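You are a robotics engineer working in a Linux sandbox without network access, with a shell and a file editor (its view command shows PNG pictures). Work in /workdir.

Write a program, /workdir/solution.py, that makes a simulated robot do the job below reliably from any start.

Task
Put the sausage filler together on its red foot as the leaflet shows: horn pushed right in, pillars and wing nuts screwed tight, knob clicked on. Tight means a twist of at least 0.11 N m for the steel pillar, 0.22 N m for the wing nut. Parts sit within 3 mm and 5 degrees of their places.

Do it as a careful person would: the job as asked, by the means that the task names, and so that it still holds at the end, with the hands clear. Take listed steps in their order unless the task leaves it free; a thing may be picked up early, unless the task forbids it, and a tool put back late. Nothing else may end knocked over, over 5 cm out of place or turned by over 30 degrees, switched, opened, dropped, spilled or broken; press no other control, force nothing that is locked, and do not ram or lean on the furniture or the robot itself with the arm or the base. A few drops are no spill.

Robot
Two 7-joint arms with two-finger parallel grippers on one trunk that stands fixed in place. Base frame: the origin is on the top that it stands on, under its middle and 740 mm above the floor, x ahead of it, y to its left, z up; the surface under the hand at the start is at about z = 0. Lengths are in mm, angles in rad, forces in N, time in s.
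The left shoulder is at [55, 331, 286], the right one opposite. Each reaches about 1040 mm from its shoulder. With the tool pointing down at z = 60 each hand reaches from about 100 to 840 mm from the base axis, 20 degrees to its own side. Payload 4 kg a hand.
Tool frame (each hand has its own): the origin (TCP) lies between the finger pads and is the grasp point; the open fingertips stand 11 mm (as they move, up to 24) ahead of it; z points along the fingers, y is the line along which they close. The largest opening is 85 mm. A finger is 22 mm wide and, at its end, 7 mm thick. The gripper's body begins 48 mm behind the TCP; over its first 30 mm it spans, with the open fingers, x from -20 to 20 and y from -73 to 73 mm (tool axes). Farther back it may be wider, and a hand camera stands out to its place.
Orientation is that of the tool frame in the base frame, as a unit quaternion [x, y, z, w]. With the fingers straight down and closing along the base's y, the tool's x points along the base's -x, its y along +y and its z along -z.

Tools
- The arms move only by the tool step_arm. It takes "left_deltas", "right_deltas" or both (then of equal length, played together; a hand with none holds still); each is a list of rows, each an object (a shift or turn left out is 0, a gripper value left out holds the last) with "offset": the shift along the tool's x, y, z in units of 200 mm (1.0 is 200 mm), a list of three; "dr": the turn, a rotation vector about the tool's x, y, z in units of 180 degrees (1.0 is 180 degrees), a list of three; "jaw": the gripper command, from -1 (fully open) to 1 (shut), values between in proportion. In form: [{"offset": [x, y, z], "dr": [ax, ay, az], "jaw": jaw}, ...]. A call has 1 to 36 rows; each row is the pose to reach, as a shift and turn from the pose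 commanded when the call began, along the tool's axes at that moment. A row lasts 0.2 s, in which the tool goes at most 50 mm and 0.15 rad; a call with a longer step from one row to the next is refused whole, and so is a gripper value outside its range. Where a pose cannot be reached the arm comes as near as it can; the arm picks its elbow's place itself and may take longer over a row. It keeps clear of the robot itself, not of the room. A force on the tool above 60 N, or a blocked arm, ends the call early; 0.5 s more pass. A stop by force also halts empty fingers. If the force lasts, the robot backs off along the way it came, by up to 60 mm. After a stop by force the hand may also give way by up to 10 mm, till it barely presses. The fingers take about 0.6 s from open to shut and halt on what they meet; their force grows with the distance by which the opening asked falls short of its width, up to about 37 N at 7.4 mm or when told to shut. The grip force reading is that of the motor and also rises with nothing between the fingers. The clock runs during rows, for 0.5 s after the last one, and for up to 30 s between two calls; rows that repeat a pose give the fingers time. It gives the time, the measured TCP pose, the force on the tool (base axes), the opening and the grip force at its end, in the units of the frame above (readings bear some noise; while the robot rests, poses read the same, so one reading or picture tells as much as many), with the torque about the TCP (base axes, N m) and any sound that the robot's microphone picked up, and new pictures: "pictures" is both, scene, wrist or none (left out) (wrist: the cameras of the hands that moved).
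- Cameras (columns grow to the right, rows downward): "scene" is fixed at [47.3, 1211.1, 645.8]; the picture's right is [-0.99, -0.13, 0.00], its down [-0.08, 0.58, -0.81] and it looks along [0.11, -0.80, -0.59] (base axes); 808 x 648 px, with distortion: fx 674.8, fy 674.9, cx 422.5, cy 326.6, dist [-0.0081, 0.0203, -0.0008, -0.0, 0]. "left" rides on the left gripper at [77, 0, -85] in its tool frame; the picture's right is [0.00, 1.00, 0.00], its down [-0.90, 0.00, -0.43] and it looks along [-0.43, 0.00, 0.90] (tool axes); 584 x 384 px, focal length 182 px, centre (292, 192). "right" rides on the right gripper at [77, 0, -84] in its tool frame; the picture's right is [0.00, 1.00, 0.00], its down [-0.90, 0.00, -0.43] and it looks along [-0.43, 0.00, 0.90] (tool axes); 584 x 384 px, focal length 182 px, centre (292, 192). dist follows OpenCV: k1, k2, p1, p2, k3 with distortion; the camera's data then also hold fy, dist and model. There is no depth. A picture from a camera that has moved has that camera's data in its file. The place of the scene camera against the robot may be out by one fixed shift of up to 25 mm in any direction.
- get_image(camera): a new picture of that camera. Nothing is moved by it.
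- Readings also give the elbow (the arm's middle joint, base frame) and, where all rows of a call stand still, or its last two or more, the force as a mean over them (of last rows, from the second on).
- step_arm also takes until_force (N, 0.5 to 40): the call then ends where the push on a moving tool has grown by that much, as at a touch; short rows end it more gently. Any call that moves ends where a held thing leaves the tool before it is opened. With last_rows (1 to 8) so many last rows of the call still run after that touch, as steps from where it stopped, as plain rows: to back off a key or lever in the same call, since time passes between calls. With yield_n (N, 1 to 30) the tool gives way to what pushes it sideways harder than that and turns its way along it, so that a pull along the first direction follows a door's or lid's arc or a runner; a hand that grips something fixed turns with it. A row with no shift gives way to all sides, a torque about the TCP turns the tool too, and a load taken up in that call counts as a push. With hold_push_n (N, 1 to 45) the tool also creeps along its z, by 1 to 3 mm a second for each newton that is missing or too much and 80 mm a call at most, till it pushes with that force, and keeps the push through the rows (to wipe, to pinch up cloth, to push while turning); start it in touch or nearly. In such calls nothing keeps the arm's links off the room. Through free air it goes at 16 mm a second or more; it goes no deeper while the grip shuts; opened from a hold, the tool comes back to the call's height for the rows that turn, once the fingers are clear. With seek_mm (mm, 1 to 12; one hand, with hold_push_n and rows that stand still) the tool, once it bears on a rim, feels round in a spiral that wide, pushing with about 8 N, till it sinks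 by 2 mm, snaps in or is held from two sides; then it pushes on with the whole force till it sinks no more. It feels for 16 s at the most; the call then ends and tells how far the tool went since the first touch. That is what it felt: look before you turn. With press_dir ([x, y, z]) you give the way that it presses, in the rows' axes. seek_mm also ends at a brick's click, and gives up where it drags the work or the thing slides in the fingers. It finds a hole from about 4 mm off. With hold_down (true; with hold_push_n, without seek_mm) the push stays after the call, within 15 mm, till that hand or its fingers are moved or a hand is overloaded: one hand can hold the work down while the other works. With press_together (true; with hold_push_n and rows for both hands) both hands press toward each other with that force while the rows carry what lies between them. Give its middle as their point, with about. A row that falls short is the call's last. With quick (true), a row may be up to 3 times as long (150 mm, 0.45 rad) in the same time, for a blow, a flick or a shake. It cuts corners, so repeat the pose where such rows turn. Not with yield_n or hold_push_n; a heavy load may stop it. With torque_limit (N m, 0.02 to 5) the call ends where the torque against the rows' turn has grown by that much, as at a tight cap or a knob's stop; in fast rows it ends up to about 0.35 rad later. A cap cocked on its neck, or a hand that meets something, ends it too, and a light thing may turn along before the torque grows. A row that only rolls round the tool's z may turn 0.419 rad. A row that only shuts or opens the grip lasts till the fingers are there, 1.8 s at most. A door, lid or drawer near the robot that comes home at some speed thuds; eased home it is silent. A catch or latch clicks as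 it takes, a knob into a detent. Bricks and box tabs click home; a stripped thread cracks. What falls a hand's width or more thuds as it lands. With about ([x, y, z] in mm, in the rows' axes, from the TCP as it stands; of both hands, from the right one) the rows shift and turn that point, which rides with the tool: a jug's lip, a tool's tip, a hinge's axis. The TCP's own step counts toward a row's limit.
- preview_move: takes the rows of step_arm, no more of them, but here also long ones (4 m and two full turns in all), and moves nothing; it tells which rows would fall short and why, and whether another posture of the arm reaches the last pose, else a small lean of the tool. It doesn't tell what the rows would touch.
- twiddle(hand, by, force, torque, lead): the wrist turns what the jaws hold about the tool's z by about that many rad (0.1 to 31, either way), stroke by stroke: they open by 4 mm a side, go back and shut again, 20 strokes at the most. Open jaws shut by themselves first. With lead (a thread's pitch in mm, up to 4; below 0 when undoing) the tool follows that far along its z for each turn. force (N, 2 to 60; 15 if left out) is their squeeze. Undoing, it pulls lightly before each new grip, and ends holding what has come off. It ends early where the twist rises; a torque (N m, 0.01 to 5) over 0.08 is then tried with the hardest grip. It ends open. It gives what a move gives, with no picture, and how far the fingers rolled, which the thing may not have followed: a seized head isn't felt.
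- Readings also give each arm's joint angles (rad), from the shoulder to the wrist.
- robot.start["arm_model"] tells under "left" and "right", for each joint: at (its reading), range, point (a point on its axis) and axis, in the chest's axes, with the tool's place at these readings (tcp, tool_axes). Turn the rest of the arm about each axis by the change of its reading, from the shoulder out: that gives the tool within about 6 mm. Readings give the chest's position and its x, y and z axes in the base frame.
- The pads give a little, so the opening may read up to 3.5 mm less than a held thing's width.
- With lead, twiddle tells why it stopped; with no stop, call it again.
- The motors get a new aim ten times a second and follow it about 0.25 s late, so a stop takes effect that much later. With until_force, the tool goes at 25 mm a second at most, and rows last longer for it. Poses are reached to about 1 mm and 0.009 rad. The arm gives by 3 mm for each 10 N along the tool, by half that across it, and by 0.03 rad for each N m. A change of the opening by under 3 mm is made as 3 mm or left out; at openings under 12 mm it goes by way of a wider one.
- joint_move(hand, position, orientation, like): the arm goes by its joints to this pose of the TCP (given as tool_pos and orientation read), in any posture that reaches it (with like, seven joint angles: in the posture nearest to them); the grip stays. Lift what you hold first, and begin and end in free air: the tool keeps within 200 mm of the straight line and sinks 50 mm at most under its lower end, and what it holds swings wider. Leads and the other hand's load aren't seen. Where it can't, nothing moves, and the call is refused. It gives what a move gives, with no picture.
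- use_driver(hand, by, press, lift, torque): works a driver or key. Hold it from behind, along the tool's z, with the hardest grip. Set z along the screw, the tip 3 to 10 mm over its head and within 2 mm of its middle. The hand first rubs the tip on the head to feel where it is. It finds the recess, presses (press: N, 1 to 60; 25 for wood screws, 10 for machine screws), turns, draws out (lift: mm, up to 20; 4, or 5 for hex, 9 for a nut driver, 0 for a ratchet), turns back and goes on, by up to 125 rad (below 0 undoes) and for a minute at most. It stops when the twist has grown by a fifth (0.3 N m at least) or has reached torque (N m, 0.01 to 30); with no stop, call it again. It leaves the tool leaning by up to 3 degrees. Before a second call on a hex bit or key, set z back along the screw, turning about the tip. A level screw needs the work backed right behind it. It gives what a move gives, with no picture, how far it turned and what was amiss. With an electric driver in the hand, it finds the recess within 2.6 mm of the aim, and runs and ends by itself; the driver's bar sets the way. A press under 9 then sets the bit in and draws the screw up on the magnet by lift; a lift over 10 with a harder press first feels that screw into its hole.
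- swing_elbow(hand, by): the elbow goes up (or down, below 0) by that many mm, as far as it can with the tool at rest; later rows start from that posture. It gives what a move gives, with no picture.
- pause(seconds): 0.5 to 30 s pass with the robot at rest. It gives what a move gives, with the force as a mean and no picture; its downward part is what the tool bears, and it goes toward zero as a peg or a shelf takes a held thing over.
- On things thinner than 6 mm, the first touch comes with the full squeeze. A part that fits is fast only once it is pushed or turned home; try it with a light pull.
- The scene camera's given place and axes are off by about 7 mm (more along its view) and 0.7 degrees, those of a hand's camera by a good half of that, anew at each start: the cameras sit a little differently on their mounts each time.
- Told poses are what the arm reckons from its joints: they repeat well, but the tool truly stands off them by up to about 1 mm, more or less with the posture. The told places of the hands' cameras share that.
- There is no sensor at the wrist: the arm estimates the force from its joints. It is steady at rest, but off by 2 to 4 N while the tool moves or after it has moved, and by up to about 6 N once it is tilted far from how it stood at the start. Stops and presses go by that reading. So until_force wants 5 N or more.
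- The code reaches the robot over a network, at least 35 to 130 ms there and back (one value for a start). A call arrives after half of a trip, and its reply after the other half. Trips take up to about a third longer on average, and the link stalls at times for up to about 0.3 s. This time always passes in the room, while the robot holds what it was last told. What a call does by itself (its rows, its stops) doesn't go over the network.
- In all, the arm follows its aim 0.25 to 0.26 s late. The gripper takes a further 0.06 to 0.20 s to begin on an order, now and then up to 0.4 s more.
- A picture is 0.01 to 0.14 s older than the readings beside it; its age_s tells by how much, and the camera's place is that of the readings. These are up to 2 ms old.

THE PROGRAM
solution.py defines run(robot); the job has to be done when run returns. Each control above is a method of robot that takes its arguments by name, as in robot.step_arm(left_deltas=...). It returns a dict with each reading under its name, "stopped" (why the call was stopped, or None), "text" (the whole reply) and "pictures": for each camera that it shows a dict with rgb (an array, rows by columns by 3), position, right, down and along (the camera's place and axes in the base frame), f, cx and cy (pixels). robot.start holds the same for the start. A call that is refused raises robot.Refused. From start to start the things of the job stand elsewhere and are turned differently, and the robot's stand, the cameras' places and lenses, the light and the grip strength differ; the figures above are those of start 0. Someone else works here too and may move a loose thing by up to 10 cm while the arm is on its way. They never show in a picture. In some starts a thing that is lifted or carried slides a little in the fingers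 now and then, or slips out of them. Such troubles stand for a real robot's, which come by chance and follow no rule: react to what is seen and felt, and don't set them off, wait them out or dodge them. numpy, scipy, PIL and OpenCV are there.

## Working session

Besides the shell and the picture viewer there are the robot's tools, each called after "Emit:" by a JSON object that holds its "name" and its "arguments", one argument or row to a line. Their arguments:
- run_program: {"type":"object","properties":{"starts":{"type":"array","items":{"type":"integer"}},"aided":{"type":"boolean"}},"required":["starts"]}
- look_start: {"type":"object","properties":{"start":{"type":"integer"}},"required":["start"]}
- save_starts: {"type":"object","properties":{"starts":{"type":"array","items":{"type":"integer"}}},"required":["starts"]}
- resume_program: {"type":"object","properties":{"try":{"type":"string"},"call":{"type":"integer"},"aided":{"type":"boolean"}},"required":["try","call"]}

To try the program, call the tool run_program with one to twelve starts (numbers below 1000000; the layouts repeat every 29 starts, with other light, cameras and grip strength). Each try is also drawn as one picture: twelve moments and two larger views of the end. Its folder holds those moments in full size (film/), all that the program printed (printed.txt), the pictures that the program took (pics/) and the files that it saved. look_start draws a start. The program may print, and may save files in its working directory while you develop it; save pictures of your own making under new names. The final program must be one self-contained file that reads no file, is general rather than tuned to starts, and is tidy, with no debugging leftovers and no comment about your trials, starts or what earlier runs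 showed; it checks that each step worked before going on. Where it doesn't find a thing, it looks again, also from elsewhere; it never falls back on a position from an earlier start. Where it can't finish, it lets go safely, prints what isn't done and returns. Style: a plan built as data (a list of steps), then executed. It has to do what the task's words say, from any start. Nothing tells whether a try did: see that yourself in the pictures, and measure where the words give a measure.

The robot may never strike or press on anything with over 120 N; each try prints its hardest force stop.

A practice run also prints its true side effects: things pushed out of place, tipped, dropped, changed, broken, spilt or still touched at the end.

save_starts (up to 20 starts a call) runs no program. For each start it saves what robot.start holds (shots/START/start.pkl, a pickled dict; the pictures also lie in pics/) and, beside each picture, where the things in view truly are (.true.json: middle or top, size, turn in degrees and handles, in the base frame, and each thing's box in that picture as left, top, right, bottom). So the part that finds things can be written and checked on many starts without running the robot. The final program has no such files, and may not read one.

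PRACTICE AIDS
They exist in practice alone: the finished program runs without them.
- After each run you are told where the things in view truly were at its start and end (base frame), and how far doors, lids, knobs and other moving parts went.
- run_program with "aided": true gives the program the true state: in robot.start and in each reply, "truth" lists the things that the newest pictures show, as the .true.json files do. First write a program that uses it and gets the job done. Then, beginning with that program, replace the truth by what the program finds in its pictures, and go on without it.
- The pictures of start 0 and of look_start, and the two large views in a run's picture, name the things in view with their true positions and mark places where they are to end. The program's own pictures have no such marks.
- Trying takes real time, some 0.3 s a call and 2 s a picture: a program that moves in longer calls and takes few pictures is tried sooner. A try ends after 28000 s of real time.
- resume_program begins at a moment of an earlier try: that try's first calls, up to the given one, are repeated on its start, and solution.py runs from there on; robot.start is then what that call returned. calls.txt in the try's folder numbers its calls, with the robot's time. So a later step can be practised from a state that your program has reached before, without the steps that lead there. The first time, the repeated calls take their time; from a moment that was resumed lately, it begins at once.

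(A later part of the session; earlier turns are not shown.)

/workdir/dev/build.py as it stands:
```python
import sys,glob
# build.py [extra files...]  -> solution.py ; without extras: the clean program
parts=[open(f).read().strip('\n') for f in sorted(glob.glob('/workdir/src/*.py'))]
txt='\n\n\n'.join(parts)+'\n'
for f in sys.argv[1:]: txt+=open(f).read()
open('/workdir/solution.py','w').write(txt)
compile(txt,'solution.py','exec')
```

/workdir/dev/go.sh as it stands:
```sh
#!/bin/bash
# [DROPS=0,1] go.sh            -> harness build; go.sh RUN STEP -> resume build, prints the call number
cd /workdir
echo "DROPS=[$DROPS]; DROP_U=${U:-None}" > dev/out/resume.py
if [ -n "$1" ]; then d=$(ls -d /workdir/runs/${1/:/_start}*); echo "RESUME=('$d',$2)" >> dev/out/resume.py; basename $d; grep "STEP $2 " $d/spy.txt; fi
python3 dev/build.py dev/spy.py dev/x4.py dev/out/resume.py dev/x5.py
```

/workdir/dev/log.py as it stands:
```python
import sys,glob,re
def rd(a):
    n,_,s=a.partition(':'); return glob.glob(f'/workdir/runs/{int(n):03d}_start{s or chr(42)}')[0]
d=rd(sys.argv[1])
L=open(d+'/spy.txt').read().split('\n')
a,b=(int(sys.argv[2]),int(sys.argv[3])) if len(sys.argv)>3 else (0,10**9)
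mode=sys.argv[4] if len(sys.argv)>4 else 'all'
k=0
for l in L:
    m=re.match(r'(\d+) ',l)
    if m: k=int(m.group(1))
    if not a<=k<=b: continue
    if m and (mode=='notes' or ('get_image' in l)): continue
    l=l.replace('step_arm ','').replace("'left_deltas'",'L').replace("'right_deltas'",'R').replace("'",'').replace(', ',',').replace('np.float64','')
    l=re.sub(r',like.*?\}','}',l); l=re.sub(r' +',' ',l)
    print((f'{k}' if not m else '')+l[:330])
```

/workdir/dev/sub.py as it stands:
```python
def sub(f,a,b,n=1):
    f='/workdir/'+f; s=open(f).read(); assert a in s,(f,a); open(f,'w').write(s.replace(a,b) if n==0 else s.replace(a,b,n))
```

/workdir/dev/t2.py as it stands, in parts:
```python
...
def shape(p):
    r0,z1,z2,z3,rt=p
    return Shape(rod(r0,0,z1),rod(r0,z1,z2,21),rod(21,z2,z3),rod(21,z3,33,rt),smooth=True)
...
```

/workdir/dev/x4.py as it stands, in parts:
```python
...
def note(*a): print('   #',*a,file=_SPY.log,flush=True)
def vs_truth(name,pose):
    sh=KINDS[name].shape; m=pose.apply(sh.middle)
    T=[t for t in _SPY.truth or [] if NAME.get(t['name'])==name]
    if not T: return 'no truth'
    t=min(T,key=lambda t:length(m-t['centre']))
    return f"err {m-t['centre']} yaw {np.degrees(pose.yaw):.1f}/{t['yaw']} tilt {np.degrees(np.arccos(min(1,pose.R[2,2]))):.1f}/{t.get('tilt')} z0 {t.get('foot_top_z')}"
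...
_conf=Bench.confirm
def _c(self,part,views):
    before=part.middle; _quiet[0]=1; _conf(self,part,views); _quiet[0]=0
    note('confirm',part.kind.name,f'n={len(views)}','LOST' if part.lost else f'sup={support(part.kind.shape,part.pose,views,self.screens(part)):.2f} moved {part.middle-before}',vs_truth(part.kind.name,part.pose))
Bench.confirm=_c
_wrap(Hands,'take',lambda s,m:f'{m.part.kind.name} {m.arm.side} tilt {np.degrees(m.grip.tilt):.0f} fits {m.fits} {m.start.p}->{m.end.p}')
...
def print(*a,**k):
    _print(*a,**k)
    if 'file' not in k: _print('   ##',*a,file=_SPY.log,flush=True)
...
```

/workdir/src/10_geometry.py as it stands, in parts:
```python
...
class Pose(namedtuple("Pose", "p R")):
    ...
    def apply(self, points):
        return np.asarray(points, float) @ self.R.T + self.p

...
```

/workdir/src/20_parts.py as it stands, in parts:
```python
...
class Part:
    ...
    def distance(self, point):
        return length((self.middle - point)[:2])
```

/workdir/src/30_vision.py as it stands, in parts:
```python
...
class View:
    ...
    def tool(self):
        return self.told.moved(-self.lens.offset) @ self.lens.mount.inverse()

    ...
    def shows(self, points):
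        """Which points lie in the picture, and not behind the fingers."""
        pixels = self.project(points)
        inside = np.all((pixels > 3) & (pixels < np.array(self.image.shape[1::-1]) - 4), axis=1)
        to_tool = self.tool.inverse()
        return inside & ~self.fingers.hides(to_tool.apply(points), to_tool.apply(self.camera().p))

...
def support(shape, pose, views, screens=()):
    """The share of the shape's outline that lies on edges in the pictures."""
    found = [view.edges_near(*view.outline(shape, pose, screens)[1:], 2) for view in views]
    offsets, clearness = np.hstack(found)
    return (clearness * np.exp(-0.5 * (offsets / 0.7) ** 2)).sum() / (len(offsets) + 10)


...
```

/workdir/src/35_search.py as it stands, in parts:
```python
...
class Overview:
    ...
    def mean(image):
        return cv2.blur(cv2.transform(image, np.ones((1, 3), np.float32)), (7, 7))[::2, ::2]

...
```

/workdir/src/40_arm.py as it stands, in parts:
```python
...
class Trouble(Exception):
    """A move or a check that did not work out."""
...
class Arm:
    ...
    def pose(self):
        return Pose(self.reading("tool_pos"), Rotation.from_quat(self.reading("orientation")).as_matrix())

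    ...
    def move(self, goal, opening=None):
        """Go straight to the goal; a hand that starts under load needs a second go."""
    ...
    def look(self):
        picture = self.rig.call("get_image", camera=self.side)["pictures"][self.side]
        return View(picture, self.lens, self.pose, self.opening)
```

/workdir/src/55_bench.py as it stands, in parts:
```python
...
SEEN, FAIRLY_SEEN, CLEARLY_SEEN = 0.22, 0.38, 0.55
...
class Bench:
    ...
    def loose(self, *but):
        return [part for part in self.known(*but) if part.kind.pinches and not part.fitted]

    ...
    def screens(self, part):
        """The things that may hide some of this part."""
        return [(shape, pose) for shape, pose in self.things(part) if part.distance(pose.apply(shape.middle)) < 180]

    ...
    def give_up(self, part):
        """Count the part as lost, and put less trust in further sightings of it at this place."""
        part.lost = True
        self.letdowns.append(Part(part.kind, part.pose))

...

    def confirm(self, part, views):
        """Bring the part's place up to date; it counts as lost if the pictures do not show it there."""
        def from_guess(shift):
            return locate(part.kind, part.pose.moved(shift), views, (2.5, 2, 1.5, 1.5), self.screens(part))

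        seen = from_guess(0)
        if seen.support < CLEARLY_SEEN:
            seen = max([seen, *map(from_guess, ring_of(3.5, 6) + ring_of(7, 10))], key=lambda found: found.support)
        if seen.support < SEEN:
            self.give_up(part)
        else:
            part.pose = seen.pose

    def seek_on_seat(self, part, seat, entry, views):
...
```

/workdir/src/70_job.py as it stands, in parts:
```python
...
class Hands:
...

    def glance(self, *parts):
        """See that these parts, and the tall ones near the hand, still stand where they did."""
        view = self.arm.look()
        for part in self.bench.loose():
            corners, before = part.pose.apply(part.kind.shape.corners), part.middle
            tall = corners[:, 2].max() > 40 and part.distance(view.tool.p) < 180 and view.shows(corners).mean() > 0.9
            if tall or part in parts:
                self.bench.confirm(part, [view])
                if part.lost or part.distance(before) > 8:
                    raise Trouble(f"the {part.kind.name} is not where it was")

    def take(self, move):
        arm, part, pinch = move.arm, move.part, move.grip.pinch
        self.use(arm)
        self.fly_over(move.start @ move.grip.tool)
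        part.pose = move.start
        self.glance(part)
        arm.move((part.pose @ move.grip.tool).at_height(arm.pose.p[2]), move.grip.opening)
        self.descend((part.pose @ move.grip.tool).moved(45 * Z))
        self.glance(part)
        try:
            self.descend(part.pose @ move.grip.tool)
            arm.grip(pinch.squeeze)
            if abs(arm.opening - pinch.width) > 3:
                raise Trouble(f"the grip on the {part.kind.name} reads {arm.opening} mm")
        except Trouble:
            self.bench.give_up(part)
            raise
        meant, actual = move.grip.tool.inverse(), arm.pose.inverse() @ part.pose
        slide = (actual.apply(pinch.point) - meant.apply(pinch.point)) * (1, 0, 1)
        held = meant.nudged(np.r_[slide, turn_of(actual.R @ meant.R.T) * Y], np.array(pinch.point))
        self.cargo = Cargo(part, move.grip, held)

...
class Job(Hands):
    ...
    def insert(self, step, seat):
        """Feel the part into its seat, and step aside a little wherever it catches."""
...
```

```bash
cd /workdir; grep -n "STEP 10" runs/052_start93/spy.txt; python3 dev/log.py 052:93 688 2000 notes | cut -c1-230 | awk 'NR<130' | grep -v "^[0-9]* # fit knob n=1 sup=0.[0-2]"
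```

```text
1000:   # =========== STEP 10 knob at spy call 676
688 ## knob: the part slipped out of the fingers
688 # > recover 
688 # > let_go 
689 # > look_round 
689 # > circle 
699 # sightings knob [(0.34,0.64,367,-114,19),(0.14,0.54,369,-114,16),(0.13,0.55,368,-114,16),(0.04,0.4,494,-375,16)]
699 # search knob (array([ 367.,-114., 19.]),err [ 0.51 -0.43 1.14] yaw 97.3/144.0 tilt 67.0/68 z0 [-13.0,50.0])
699 # truth {name: wooden push knob,centre: [366.0,-114.0,18.0],size: [42.0,42.0,33.0],yaw: 144.0,tilt: 68,foot_top_z: [-13.0,50.0]}
699 # > take knob left tilt 60 fits False [ 368.45 -129.49 12.71]->[ 236.84 -102.67 12.71]
705 # confirm knob n=1 sup=0.70 moved [-0.78 -1.05 0. ] err [-0.27 -1.47 1.14] yaw 97.9/144.0 tilt 67.0/68 z0 [-13.0,50.0]
707 # feel False short [-0.57 -0.39 0.29] 
709 # confirm knob n=1 sup=0.51 moved [0.34 0.52 0. ] err [ 0.07 -0.95 1.14] yaw 96.3/144.0 tilt 67.0/68 z0 [-13.0,50.0]
710 # feel False short [-0.27 0.36 0.29] 
712 # > set_down 
712 # > carry_over 
716 # feel False short [-0.33 0.86 -0. ] [ 236.55 -101.77 28.7 ]
716 # > see_cargo 
717 # fit knob n=1 sup=0.41 moved [ 0.37 -0.14 -0.12] err [-0.75 0.68 1.35] yaw -30.2/18.0 tilt 66.6/68 z0 [3.0,66.0]
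717 # fit knob n=1 sup=0.42 moved [ 0.52 -0.2 -0.25] err [-0.61 0.63 1.21] yaw -30.2/18.0 tilt 66.2/68 z0 [3.0,66.0]
718 # feel True short [ 0.26 0.25 29.92] [ 237.25 -102.44 12.5 ]
718 # > let_go 
719 # > take knob right tilt 22 fits True [ 236.84 -102.67 12.71]->[310.11 69.73 193. ]
726 # confirm knob n=1 sup=0.80 moved [1.42 0.71 0. ] err [0.42 0.44 1.14] yaw -31.6/17.0 tilt 67.0/68 z0 [-13.0,50.0]
728 # feel False short [ 0.1 0.07 -0.34] 
730 # confirm knob n=1 sup=0.57 moved [-0.38 -2.8 0. ] err [ 0.04 -2.37 1.14] yaw -14.8/17.0 tilt 67.0/68 z0 [-13.0,50.0]
731 # feel False short [-0.23 -0.63 -0.74] 
733 # > insert 
733 # > carry_over 
738 # feel False short [ 1.16 -0.63 0.5 ] [311.64 69.17 232.49]
739 # > see_cargo 
740 # fit knob n=1 sup=0.56 moved [1.83 0.06 0.14] err [ 1.7 -2.18 1.25] yaw 14.8/31.0 tilt 0.7/15 z0 [220.0,266.0]
740 # fit knob n=1 sup=0.62 moved [ 1.09 0.07 -5.75] err [ 0.96 -2.16 -4.64] yaw 14.7/31.0 tilt 2.5/15 z0 [220.0,266.0]
740 # fit knob n=1 sup=0.65 moved [ 0.61 0.05 -1.91] err [ 0.48 -2.18 -5.8 ] yaw 14.9/31.0 tilt 3.4/15 z0 [220.0,266.0]
740 # fit knob n=1 sup=0.64 moved [1.33 0.16 3.85] err [ 1.2 -2.07 -5.04] yaw 14.8/31.0 tilt 0.8/15 z0 [220.0,266.0]
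744 # feel True short [ 0.52 0. 20.42] [311.13 69.86 210.43]
748 # feel True short [ 0. -0.01 20.82] [310.53 70.07 210.83]
752 # feel True short [-0.36 0.11 20.62] [310.16 70.05 210.62]
756 # feel True short [-0.07 -0.47 20.52] [310.87 69. 210.51]
760 # feel True short [-0.17 0.41 21.02] [309.27 70.42 211.01]
764 # feel True short [ 0.33 -0.46 20.62] [311.77 70.3 210.61]
768 # feel True short [ 0.57 -0.48 20.22] [310.94 67.96 210.24]
772 # feel True short [ 0.28 0.44 20.82] [309.83 71.4 210.79]
776 # feel True short [ 0.22 -0.24 20.42] [312.37 69.3 210.41]
780 # feel True short [-0.29 -0.12 20.52] [308.71 68.87 210.55]
784 # feel True short [ 0.52 0.19 20.92] [311.6 71.93 210.89]
788 # feel True short [ 0.5 -0.6 19.72] [311.87 67.18 209.72]
792 # feel True short [ 0.28 -0.37 21.02] [308.51 70.58 210.98]
796 # feel True short [-0.16 -0.01 20.42] [312.66 70.47 210.42]
800 # feel True short [ 0.27 -0.04 20.22] [309.31 67.78 210.18]
804 # feel True short [ 0.57 -0.43 20.92] [310.71 71.97 210.95]
808 # feel True short [-0.08 -0.34 19.82] [312.66 67.88 209.82]
812 # feel True short [-0.01 0.16 20.62] [307.69 69.65 210.61]
816 # feel True short [-0.24 -0.1 20.62] [312.15 71.95 210.62]
820 # feel True short [-0.12 0.28 20.42] [310.36 70.17 210.41]
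824 # feel True short [-0.25 0.33 20.42] [310.18 70.27 210.4 ]
828 # feel True short [ 0.3 -0.23 19.42] [310.88 66.64 209.4 ]
832 # feel True short [-0.03 -0.27 20.92] [308.28 71.74 210.9 ]
836 # feel True short [ 0.18 0.55 20.22] [313.78 70.24 210.2 ]
840 # feel True short [ 0.4 -0.54 20.12] [308.38 67.24 210.1 ]
844 # feel True short [-0.13 0.33 20.62] [310.92 73.62 210.64]
848 # feel True short [-0.1 0.48 19.62] [312.4 67.8 209.64]
852 # feel True short [ 0.09 0.04 20.52] [307.34 70.67 210.54]
856 # feel True short [-0.65 0.35 20.32] [312.75 71.77 210.27]
860 # feel True short [ 0.72 -0.27 19.42] [310.15 66.23 209.42]
864 # feel True short [ 0.15 0.17 20.72] [309.37 73.54 210.77]
868 # feel True short [-0.73 0.05 19.52] [313.39 68.63 209.55]
872 # feel True short [ 0.61 -0.72 20.12] [307.38 67.99 210.09]
876 # feel True short [-0.69 0.77 20.52] [311.75 73.99 210.54]
880 # feel True short [-0.18 -0.48 18.82] [311.45 65.49 208.84]
884 # feel True short [ 0.19 -0.47 20.52] [307.27 71.7 210.51]
888 # feel True short [-0.9 0.02 20.02] [313.78 70.81 210.05]
892 # feel True short [ 0.46 -0.53 19.32] [308.31 66.03 209.29]
896 # feel True short [ 0.55 0.32 20.42] [310.82 74.52 210.44]
900 # feel True short [ 0.5 -0.3 18.12] [314.18 66.5 208.12]
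904 # feel True short [ 0.34 -0.03 20.02] [306.58 69.7 210.02]
908 # feel True short [ 0.17 0.47 20.12] [314.18 73.36 210.17]
912 # feel True short [-0.36 -0.48 18.82] [309.78 64.8 208.82]
916 # feel True short [ 0.03 0.01 20.32] [307.93 73.54 210.34]
920 # feel True short [ 0.34 -0.07 19.12] [315.22 68.78 209.09]
924 # feel True short [-0.77 -0.45 19.52] [305.94 66.96 209.54]
928 # feel True short [-0.23 0.21 20.12] [311.64 74.57 210.14]
932 # feel True short [ 0.38 -0.09 17.72] [313.14 65.56 207.74]
936 # feel True short [-0.71 0.53 20.32] [305.18 72.19 210.29]
940 # feel True short [-0.06 -0.01 20.02] [315.05 71.59 210.04]
944 # feel True short [-0.18 -0.49 18.72] [308.35 64.89 208.74]
948 # feel True short [-0.74 0.68 20.22] [308.51 75.27 210.25]
952 # feel True short [ 0.12 -0.16 18.22] [314.91 66.91 208.2 ]
956 # feel True short [ 0.15 0.24 19.72] [305.64 69.27 209.71]
957 ## knob: the knob does not go in
957 # > recover 
957 # > see_cargo 
958 # fit knob n=1 sup=0.66 moved [-0.27 -0.27 -0.42] err [ 1.24 -2. 0.14] yaw 14.9/31.0 tilt 0.6/13 z0 [212.0,256.0]
958 # fit knob n=1 sup=0.69 moved [-0.97 -0.39 -1.86] err [ 0.55 -2.12 -1.3 ] yaw 14.8/31.0 tilt 3.4/13 z0 [212.0,256.0]
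958 # fit knob n=1 sup=0.66 moved [-1.29 -0.46 2.73] err [ 0.23 -2.19 -1.71] yaw 14.8/31.0 tilt 4.8/13 z0 [212.0,256.0]
958 # fit knob n=1 sup=0.67 moved [-1.61 -0.55 7.41] err [-0.1 -2.29 -2.03] yaw 14.8/31.0 tilt 6.3/13 z0 [212.0,256.0]
958 # > set_down 
958 # > carry_over 
963 # feel False short [-0.01 -0.65 -0.53] [409.7 -70.77 15.51]
963 # > see_cargo 
964 # fit knob n=1 sup=0.54 moved [ 0.14 -0.4 -0.29] err [ 2.19 0.55 -0.54] yaw 104.8/121.0 tilt 0.4/13 z0 [10.0,54.0]
964 # fit knob n=1 sup=0.55 moved [ 0.38 -1.3 -2.03] err [ 2.43 -0.35 -2.28] yaw 104.8/121.0 tilt 4.1/13 z0 [10.0,54.0]
964 # fit knob n=1 sup=0.55 moved [ 0.44 -1.32 2.87] err [ 2.49 -0.37 -2.38] yaw 104.8/121.0 tilt 4.2/13 z0 [10.0,54.0]
964 # fit knob n=1 sup=0.36 moved [ 1.62 -2.32 -0.13] err [ 3.67 -1.37 -10.38] yaw 104.8/121.0 tilt 0.4/13 z0 [10.0,54.0]
965 # feel True short [-0.9 -0.49 32.33] [409.12 -70.7 2.34]
965 # > let_go 
966 # > look_round 
966 # > circle 
976 # truth {name: wooden push knob,centre: [403.0,-73.0,17.0],size: [42.0,42.0,33.0],yaw: 122.0,tilt: 0,foot_top_z: [0.0,33.0]}
976 # > take knob right tilt 0 fits True [410. -70.27 0. ]->[310.11 69.73 193. ]
979 # confirm knob n=1 sup=0.66 moved [-6.44 -2.12 0. ] err [ 0.56 0.61 -0.5 ] yaw 105.0/122.0 tilt 0.0/0 z0 [0.0,33.0]
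981 # feel False short [-0.46 0.09 -0.06] 
983 # confirm knob n=1 sup=0.72 moved [-0.73 -0.06 0. ] err [-0.17 0.55 -0.5 ] yaw 105.0/122.0 tilt 0.0/0 z0 [0.0,33.0]
984 # feel False short [ 0.17 -0.45 -0.56] 
986 # > insert 
986 # > carry_over 
990 # feel False short [ 0.5 0.09 -0.4 ] [310.95 69.87 231.6 ]
991 # > see_cargo 
992 # fit knob n=1 sup=0.53 moved [-0.15 -0.3 0.11] err [-0.09 0.04 -0.11] yaw -75.1/-59.0 tilt 1.3/0 z0 [228.0,262.0]
992 # fit knob n=1 sup=0.53 moved [ 0.02 -0.74 0.7 ] err [ 0.08 -0.41 0.48] yaw -75.1/-59.0 tilt 1.4/0 z0 [228.0,262.0]
992 # fit knob n=1 sup=0.54 moved [-0.18 -0.26 5.06] err [-0.13 0.08 -0.16] yaw -75.1/-59.0 tilt 2.6/0 z0 [228.0,262.0]
996 # feel True short [0.44 0.17 4.42] [310.91 70.09 194.42]
996 # > let_go 
1000 # feel False short [-0.11 0.09 0.35] 
1003 # > shows_in_place 
1007 # fit knob n=1 sup=0.64 moved [ 1.15 -0.63 0.59] err [ 0.67 -0.72 0.09] yaw -75.0/-59.0 tilt 0.3/0 z0 [193.0,226.0]
1007 ## knob: done
```

```bash
cd /workdir; cat > dev/conf.py <<'E'
import re,glob,collections,sys
R=collections.defaultdict(list)
for d in sorted(glob.glob('/workdir/runs/0[45]*_start*')):
    try: L=open(d+'/spy.txt').read()
    except: continue
    for blk in L.split('# > take ')[1:]:
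        name=blk.split()[0]
        blk=re.split(r'# > (insert|set_down|recover)',blk)[0]
        c=re.findall(r'# confirm (\w+) n=1 (LOST|sup=([\d.]+))[^\n]*?(err \[[^\]]*\]|no truth)',blk)
        own=[(float(x[2] or 0),x[3]) for x in c if x[0]==name]
        if len(own)==2:
            e=[float(v) for v in own[1][1][5:-1].split()] if own[1][1][0]=='e' else [0,0,0]
            R[name].append((round(own[1][0]/own[0][0],2),own[0][0],own[1][0],round((e[0]**2+e[1]**2)**.5,1),d.split('/')[-1]))
for n,v in R.items(): print(n,len(v),sorted(v)[:4])
E
python3 dev/conf.py
```

```text
buffer 18 [(0.0, 0.6, 0.0, 70.4, '051_start89'), (0.9, 0.63, 0.57, 1.4, '052_start94'), (0.97, 0.66, 0.64, 0.9, '051_start89'), (0.97, 0.74, 0.72, 0.2, '051_start92')]
horn 27 [(0.89, 0.74, 0.66, 0.4, '051_start89'), (0.94, 0.7, 0.66, 0.7, '044_start71'), (0.95, 0.58, 0.55, 0.2, '046_start62'), (0.95, 0.61, 0.58, 0.8, '044_start72')]
pillar 37 [(0.0, 0.23, 0.0, 379.2, '045_start61'), (0.8, 0.51, 0.41, 0.6, '045_start61'), (0.85, 0.55, 0.47, 1.7, '043_start59'), (0.88, 0.52, 0.46, 0.6, '044_start71')]
barrel 20 [(0.0, 0.33, 0.0, 540.8, '051_start103'), (0.82, 0.77, 0.63, 0.9, '046_start61'), (0.86, 0.79, 0.68, 0.6, '046_start62'), (0.89, 0.83, 0.74, 0.1, '051_start92')]
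crossbar 22 [(0.0, 0.74, 0.0, 58.3, '052_start94'), (0.36, 0.8, 0.29, 44.4, '052_start131'), (0.67, 0.45, 0.3, 4.2, '049_start66'), (0.83, 0.35, 0.29, 2.1, '049_start66')]
ring 26 [(0.82, 0.79, 0.65, 0.7, '052_start93'), (0.85, 0.79, 0.67, 0.4, '046_start62'), (0.86, 0.8, 0.69, 0.5, '052_start93'), (0.86, 0.81, 0.7, 0.7, '052_start131')]
piston 16 [(0.0, 0.31, 0.0, 976.5, '049_start66'), (0.86, 0.73, 0.63, 1.2, '052_start93'), (0.88, 0.59, 0.52, 1.4, '043_start69'), (0.91, 0.69, 0.63, 0.4, '051_start92')]
nut 32 [(0.69, 0.49, 0.34, 1.5, '049_start66'), (0.7, 0.56, 0.39, 1.5, '049_start66'), (0.76, 0.51, 0.39, 1.0, '049_start66'), (0.85, 0.66, 0.56, 0.7, '049_start66')]
knob 11 [(0.71, 0.8, 0.57, 2.4, '052_start93'), (0.73, 0.7, 0.51, 1.0, '052_start93'), (0.76, 0.66, 0.5, 1.4, '052_start94'), (0.87, 0.69, 0.6, 0.2, '046_start88')]
```

```bash
cd /workdir; cat > dev/p.py <<'E'
from sub import sub
sub('src/55_bench.py','''    def confirm(self, part, views):
        """Bring the part's place up to date; it counts as lost if the pictures do not show it there."""
''','''    def confirm(self, part, views, least=SEEN):
        """Bring the part's place up to date and tell how well it shows; it is lost if it does not show there."""
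''')
sub('src/55_bench.py','''        if seen.support < SEEN:
            self.give_up(part)
        else:
            part.pose = seen.pose
''','''        if seen.support < least:
            self.give_up(part)
        else:
            part.pose = seen.pose
        return seen.support
''')
sub('src/70_job.py','''    def glance(self, *parts):
        """See that these parts, and the tall ones near the hand, still stand where they did."""
        view = self.arm.look()
        for part in self.bench.loose():
            corners, before = part.pose.apply(part.kind.shape.corners), part.middle
            tall = corners[:, 2].max() > 40 and part.distance(view.tool.p) < 180 and view.shows(corners).mean() > 0.9
            if tall or part in parts:
                self.bench.confirm(part, [view])
                if part.lost or part.distance(before) > 8:
                    raise Trouble(f"the {part.kind.name} is not where it was")
''','''    def check_place(self, part, view, least=SEEN):
        before = part.middle
        shown = self.bench.confirm(part, [view], least)
        if part.lost or part.distance(before) > 8:
            raise Trouble(f"the {part.kind.name} is not where it was")
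        return shown

    def glance(self, wanted, least=SEEN):
        """See that this part and the tall ones near the hand still stand where they did; tells how well it shows."""
        view = self.arm.look()
        for part in self.bench.loose(wanted):
            corners = part.pose.apply(part.kind.shape.corners)
            if corners[:, 2].max() > 40 and part.distance(view.tool.p) < 180 and view.shows(corners).mean() > 0.9:
                self.check_place(part, view)
        return self.check_place(wanted, view, least)
''')
sub('src/70_job.py','''        self.glance(part)
        arm.move((part.pose''','''        shown = self.glance(part)
        arm.move((part.pose''')
sub('src/70_job.py','''        self.glance(part)
        try:''','''        self.glance(part, max(SEEN, shown / 2))
        try:''')
sub('dev/x4.py','''def _c(self,part,views):
    before=part.middle; _quiet[0]=1; _conf(self,part,views); _quiet[0]=0
    note('confirm',part.kind.name,f'n={len(views)}','LOST' if part.lost else f'sup={support(part.kind.shape,part.pose,views,self.screens(part)):.2f} moved {part.middle-before}',vs_truth(part.kind.name,part.pose))
''','''def _c(self,part,views,*a):
    before=part.middle; _quiet[0]=1; s=_conf(self,part,views,*a); _quiet[0]=0
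    note('confirm',part.kind.name,f'n={len(views)}',f'LOST {s:.2f}' if part.lost else f'sup={s:.2f} moved {part.middle-before}',vs_truth(part.kind.name,part.pose))
    return s
''')
E
cd dev && python3 - <<'E'
import os; os.chdir('/workdir'); import sys; sys.path.insert(0,'dev'); exec(open('dev/p.py').read())
E
cd /workdir; dev/go.sh; python3 -c "import solution"
```

```text
(no output)
```

Emit:
{"name": "run_program", "arguments": {
  "starts": [118,95,96],
  "aided": true
}}

```text
start 118: the program ran to its end; ended at 1586 s after 776 calls; force stops 0; side effects: none; picture: runs/053_start118/film.png
truly, at the start (base frame, mm): orange seal ring middle [301.0, -291.0, 4.0], turned 140.0 degrees; steel barrel middle [162.0, -394.0, 45.0], turned -155.0 degrees; white piston middle [391.0, -197.0, 66.0], turned 45.0 degrees; red crossbar middle [86.0, 117.0, 7.0], turned 172.0 degrees; rubber buffer middle [189.0, -151.0, 7.0], turned 143.0 degrees; white filling horn middle [375.0, 28.0, 13.0], turned -78.0 degrees; steel pillar middle [198.0, -9.0, 88.0], turned -51.0 degrees; steel pillar middle [245.0, 29.0, 88.0], turned -51.0 degrees; wing nut middle [223.0, 109.0, 11.0], turned -56.0 degrees; wing nut middle [402.0, 147.0, 11.0], turned -139.0 degrees; wooden push knob middle [540.0, -329.0, 17.0], turned 80.0 degrees; sausage filler leaflet middle [583.0, -43.0, 133.0], turned -79.0 degrees; green resistor block middle [364.0, -496.0, 11.0], turned -87.0 degrees; blue link middle [357.0, -580.0, 8.0], turned -94.0 degrees; blue link middle [302.0, -497.0, 8.0], turned -87.0 degrees; blue link middle [295.0, -577.0, 8.0], turned -89.0 degrees
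truly, at the end (base frame, mm): orange seal ring middle [311.0, -130.0, 59.0], turned 157.0 degrees; steel barrel middle [310.0, -131.0, 108.0], turned -20.0 degrees; white piston middle [310.0, -131.0, 141.0], turned -91.0 degrees; red crossbar middle [310.0, -131.0, 161.0], turned 90.0 degrees; rubber buffer middle [307.0, -118.0, 180.0], turned 15.0 degrees; white filling horn middle [220.0, -130.0, 32.0], turned -90.0 degrees; steel pillar middle [310.0, -68.0, 102.0], turned 45.0 degrees; steel pillar middle [310.0, -192.0, 102.0], turned 45.0 degrees; wing nut middle [310.0, -192.0, 178.0], turned 51.0 degrees; wing nut middle [310.0, -68.0, 178.0], turned -100.0 degrees; wooden push knob middle [310.0, -131.0, 210.0], turned -55.0 degrees; biltong box leaflet middle [202.0, 715.0, 133.0], turned 90.0 degrees; circuit leaflet middle [568.0, -780.0, 133.0], turned -90.0 degrees
horn: done
pillar: done
pillar: done
ring: done
barrel: done
piston: done
crossbar: done
nut: done
nut: done
buffer: done
knob: done

start 95: the program ran to its end; ended at 1474 s after 679 calls; force stops 0; side effects: none; picture: runs/053_start95/film.png
truly, at the start (base frame, mm): orange seal ring middle [185.0, 217.0, 4.0], turned 114.0 degrees; steel barrel middle [298.0, 126.0, 45.0], turned -130.0 degrees; white piston middle [175.0, 122.0, 66.0], turned 133.0 degrees; red crossbar middle [145.0, 405.0, 7.0], turned 97.0 degrees; rubber buffer middle [524.0, 67.0, 7.0], turned -145.0 degrees; white filling horn middle [340.0, 647.0, 13.0], turned -119.0 degrees; steel pillar middle [272.0, 530.0, 88.0], turned -106.0 degrees; steel pillar middle [330.0, 514.0, 88.0], turned -106.0 degrees; wing nut middle [206.0, 609.0, 11.0], turned 125.0 degrees; wing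 nut middle [241.0, 710.0, 11.0], turned -30.0 degrees; wooden push knob middle [449.0, 155.0, 17.0], turned 152.0 degrees; white back panel middle [332.0, 825.0, 112.0], turned 90.0 degrees; clear front panel middle [372.0, 825.0, 112.0], turned 90.0 degrees; green resistor block middle [364.0, 4.0, 11.0], turned -87.0 degrees; blue link middle [302.0, 3.0, 8.0], turned -87.0 degrees; notched end panel middle [412.0, 825.0, 112.0], turned 90.0 degrees
truly, at the end (base frame, mm): orange seal ring middle [310.0, 370.0, 59.0], turned -141.0 degrees; steel barrel middle [311.0, 370.0, 108.0], turned 5.0 degrees; white piston middle [310.0, 370.0, 141.0], turned 132.0 degrees; red crossbar middle [311.0, 370.0, 161.0], turned 90.0 degrees; rubber buffer middle [311.0, 370.0, 175.0], turned 140.0 degrees; white filling horn middle [221.0, 370.0, 32.0], turned -90.0 degrees; steel pillar middle [310.0, 432.0, 102.0], turned 74.0 degrees; steel pillar middle [310.0, 308.0, 102.0], turned 15.0 degrees; wing nut middle [310.0, 432.0, 178.0], turned -136.0 degrees; wing nut middle [310.0, 308.0, 178.0], turned -135.0 degrees; wooden push knob middle [310.0, 370.0, 210.0], turned 62.0 degrees; white back panel middle [332.0, 825.0, 112.0], turned 90.0 degrees; clear front panel middle [372.0, 825.0, 112.0], turned 90.0 degrees; notched end panel middle [412.0, 825.0, 112.0], turned 90.0 degrees; notched end panel middle [452.0, 825.0, 112.0], turned 90.0 degrees; panel rack middle [390.0, 825.0, 21.0], turned 90.0 degrees
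horn: done
pillar: done
pillar: done
ring: done
barrel: done
piston: done
crossbar: done
nut: done
nut: done
buffer: done
knob: done
Perhaps not done: the part slipped out of the fingers.

start 96: the program ran to its end; ended at 1762 s after 781 calls; force stops 0; side effects: none; picture: runs/053_start96/film.png
truly, at the start (base frame, mm): orange seal ring middle [189.0, -29.0, 4.0], turned -140.0 degrees; steel barrel middle [340.0, -12.0, 45.0], turned 85.0 degrees; white piston middle [449.0, 226.0, 66.0], turned -161.0 degrees; red crossbar middle [113.0, 184.0, 7.0], turned -23.0 degrees; rubber buffer middle [430.0, 119.0, 7.0], turned -127.0 degrees; white filling horn middle [239.0, 353.0, 13.0], turned -59.0 degrees; steel pillar middle [342.0, 323.0, 88.0], turned -96.0 degrees; steel pillar middle [401.0, 317.0, 88.0], turned -96.0 degrees; wing nut middle [253.0, 498.0, 11.0], turned 59.0 degrees; wing nut middle [317.0, 487.0, 11.0], turned 62.0 degrees; wooden push knob middle [366.0, -112.0, 17.0], turned 99.0 degrees; clear front panel middle [372.0, 625.0, 112.0], turned 90.0 degrees; notched end panel middle [412.0, 625.0, 112.0], turned 90.0 degrees; white back panel middle [332.0, 625.0, 112.0], turned 90.0 degrees; notched end panel middle [452.0, 625.0, 112.0], turned 90.0 degrees; pillar block middle [371.0, 320.0, 13.0], turned -6.0 degrees
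truly, at the end (base frame, mm): orange seal ring middle [310.0, 170.0, 59.0], turned -35.0 degrees; steel barrel middle [311.0, 170.0, 108.0], turned 9.0 degrees; white piston middle [310.0, 170.0, 141.0], turned 109.0 degrees; red crossbar middle [311.0, 170.0, 161.0], turned -90.0 degrees; rubber buffer middle [311.0, 170.0, 175.0], turned 68.0 degrees; white filling horn middle [220.0, 170.0, 32.0], turned -90.0 degrees; steel pillar middle [310.0, 232.0, 102.0], turned 134.0 degrees; steel pillar middle [310.0, 108.0, 102.0], turned 14.0 degrees; wing nut middle [310.0, 108.0, 178.0], turned 45.0 degrees; wing nut middle [310.0, 232.0, 178.0], turned -135.0 degrees; wooden push knob middle [310.0, 170.0, 210.0], turned -52.0 degrees; biltong box leaflet middle [202.0, 1015.0, 133.0], turned 90.0 degrees; white back panel middle [332.0, 625.0, 112.0], turned 90.0 degrees; clear front panel middle [372.0, 625.0, 112.0], turned 90.0 degrees; notched end panel middle [412.0, 625.0, 112.0], turned 90.0 degrees; biltong box frame middle [492.0, 895.0, 112.0], turned 90.0 degrees
horn: the crossbar is not where it was
horn: done
pillar: done
pillar: done
ring: done
barrel: done
piston: done
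crossbar: done
nut: the part slipped out of the fingers
nut: done
nut: done
buffer: done
knob: done
Perhaps not done: the part slipped out of the fingers.
```

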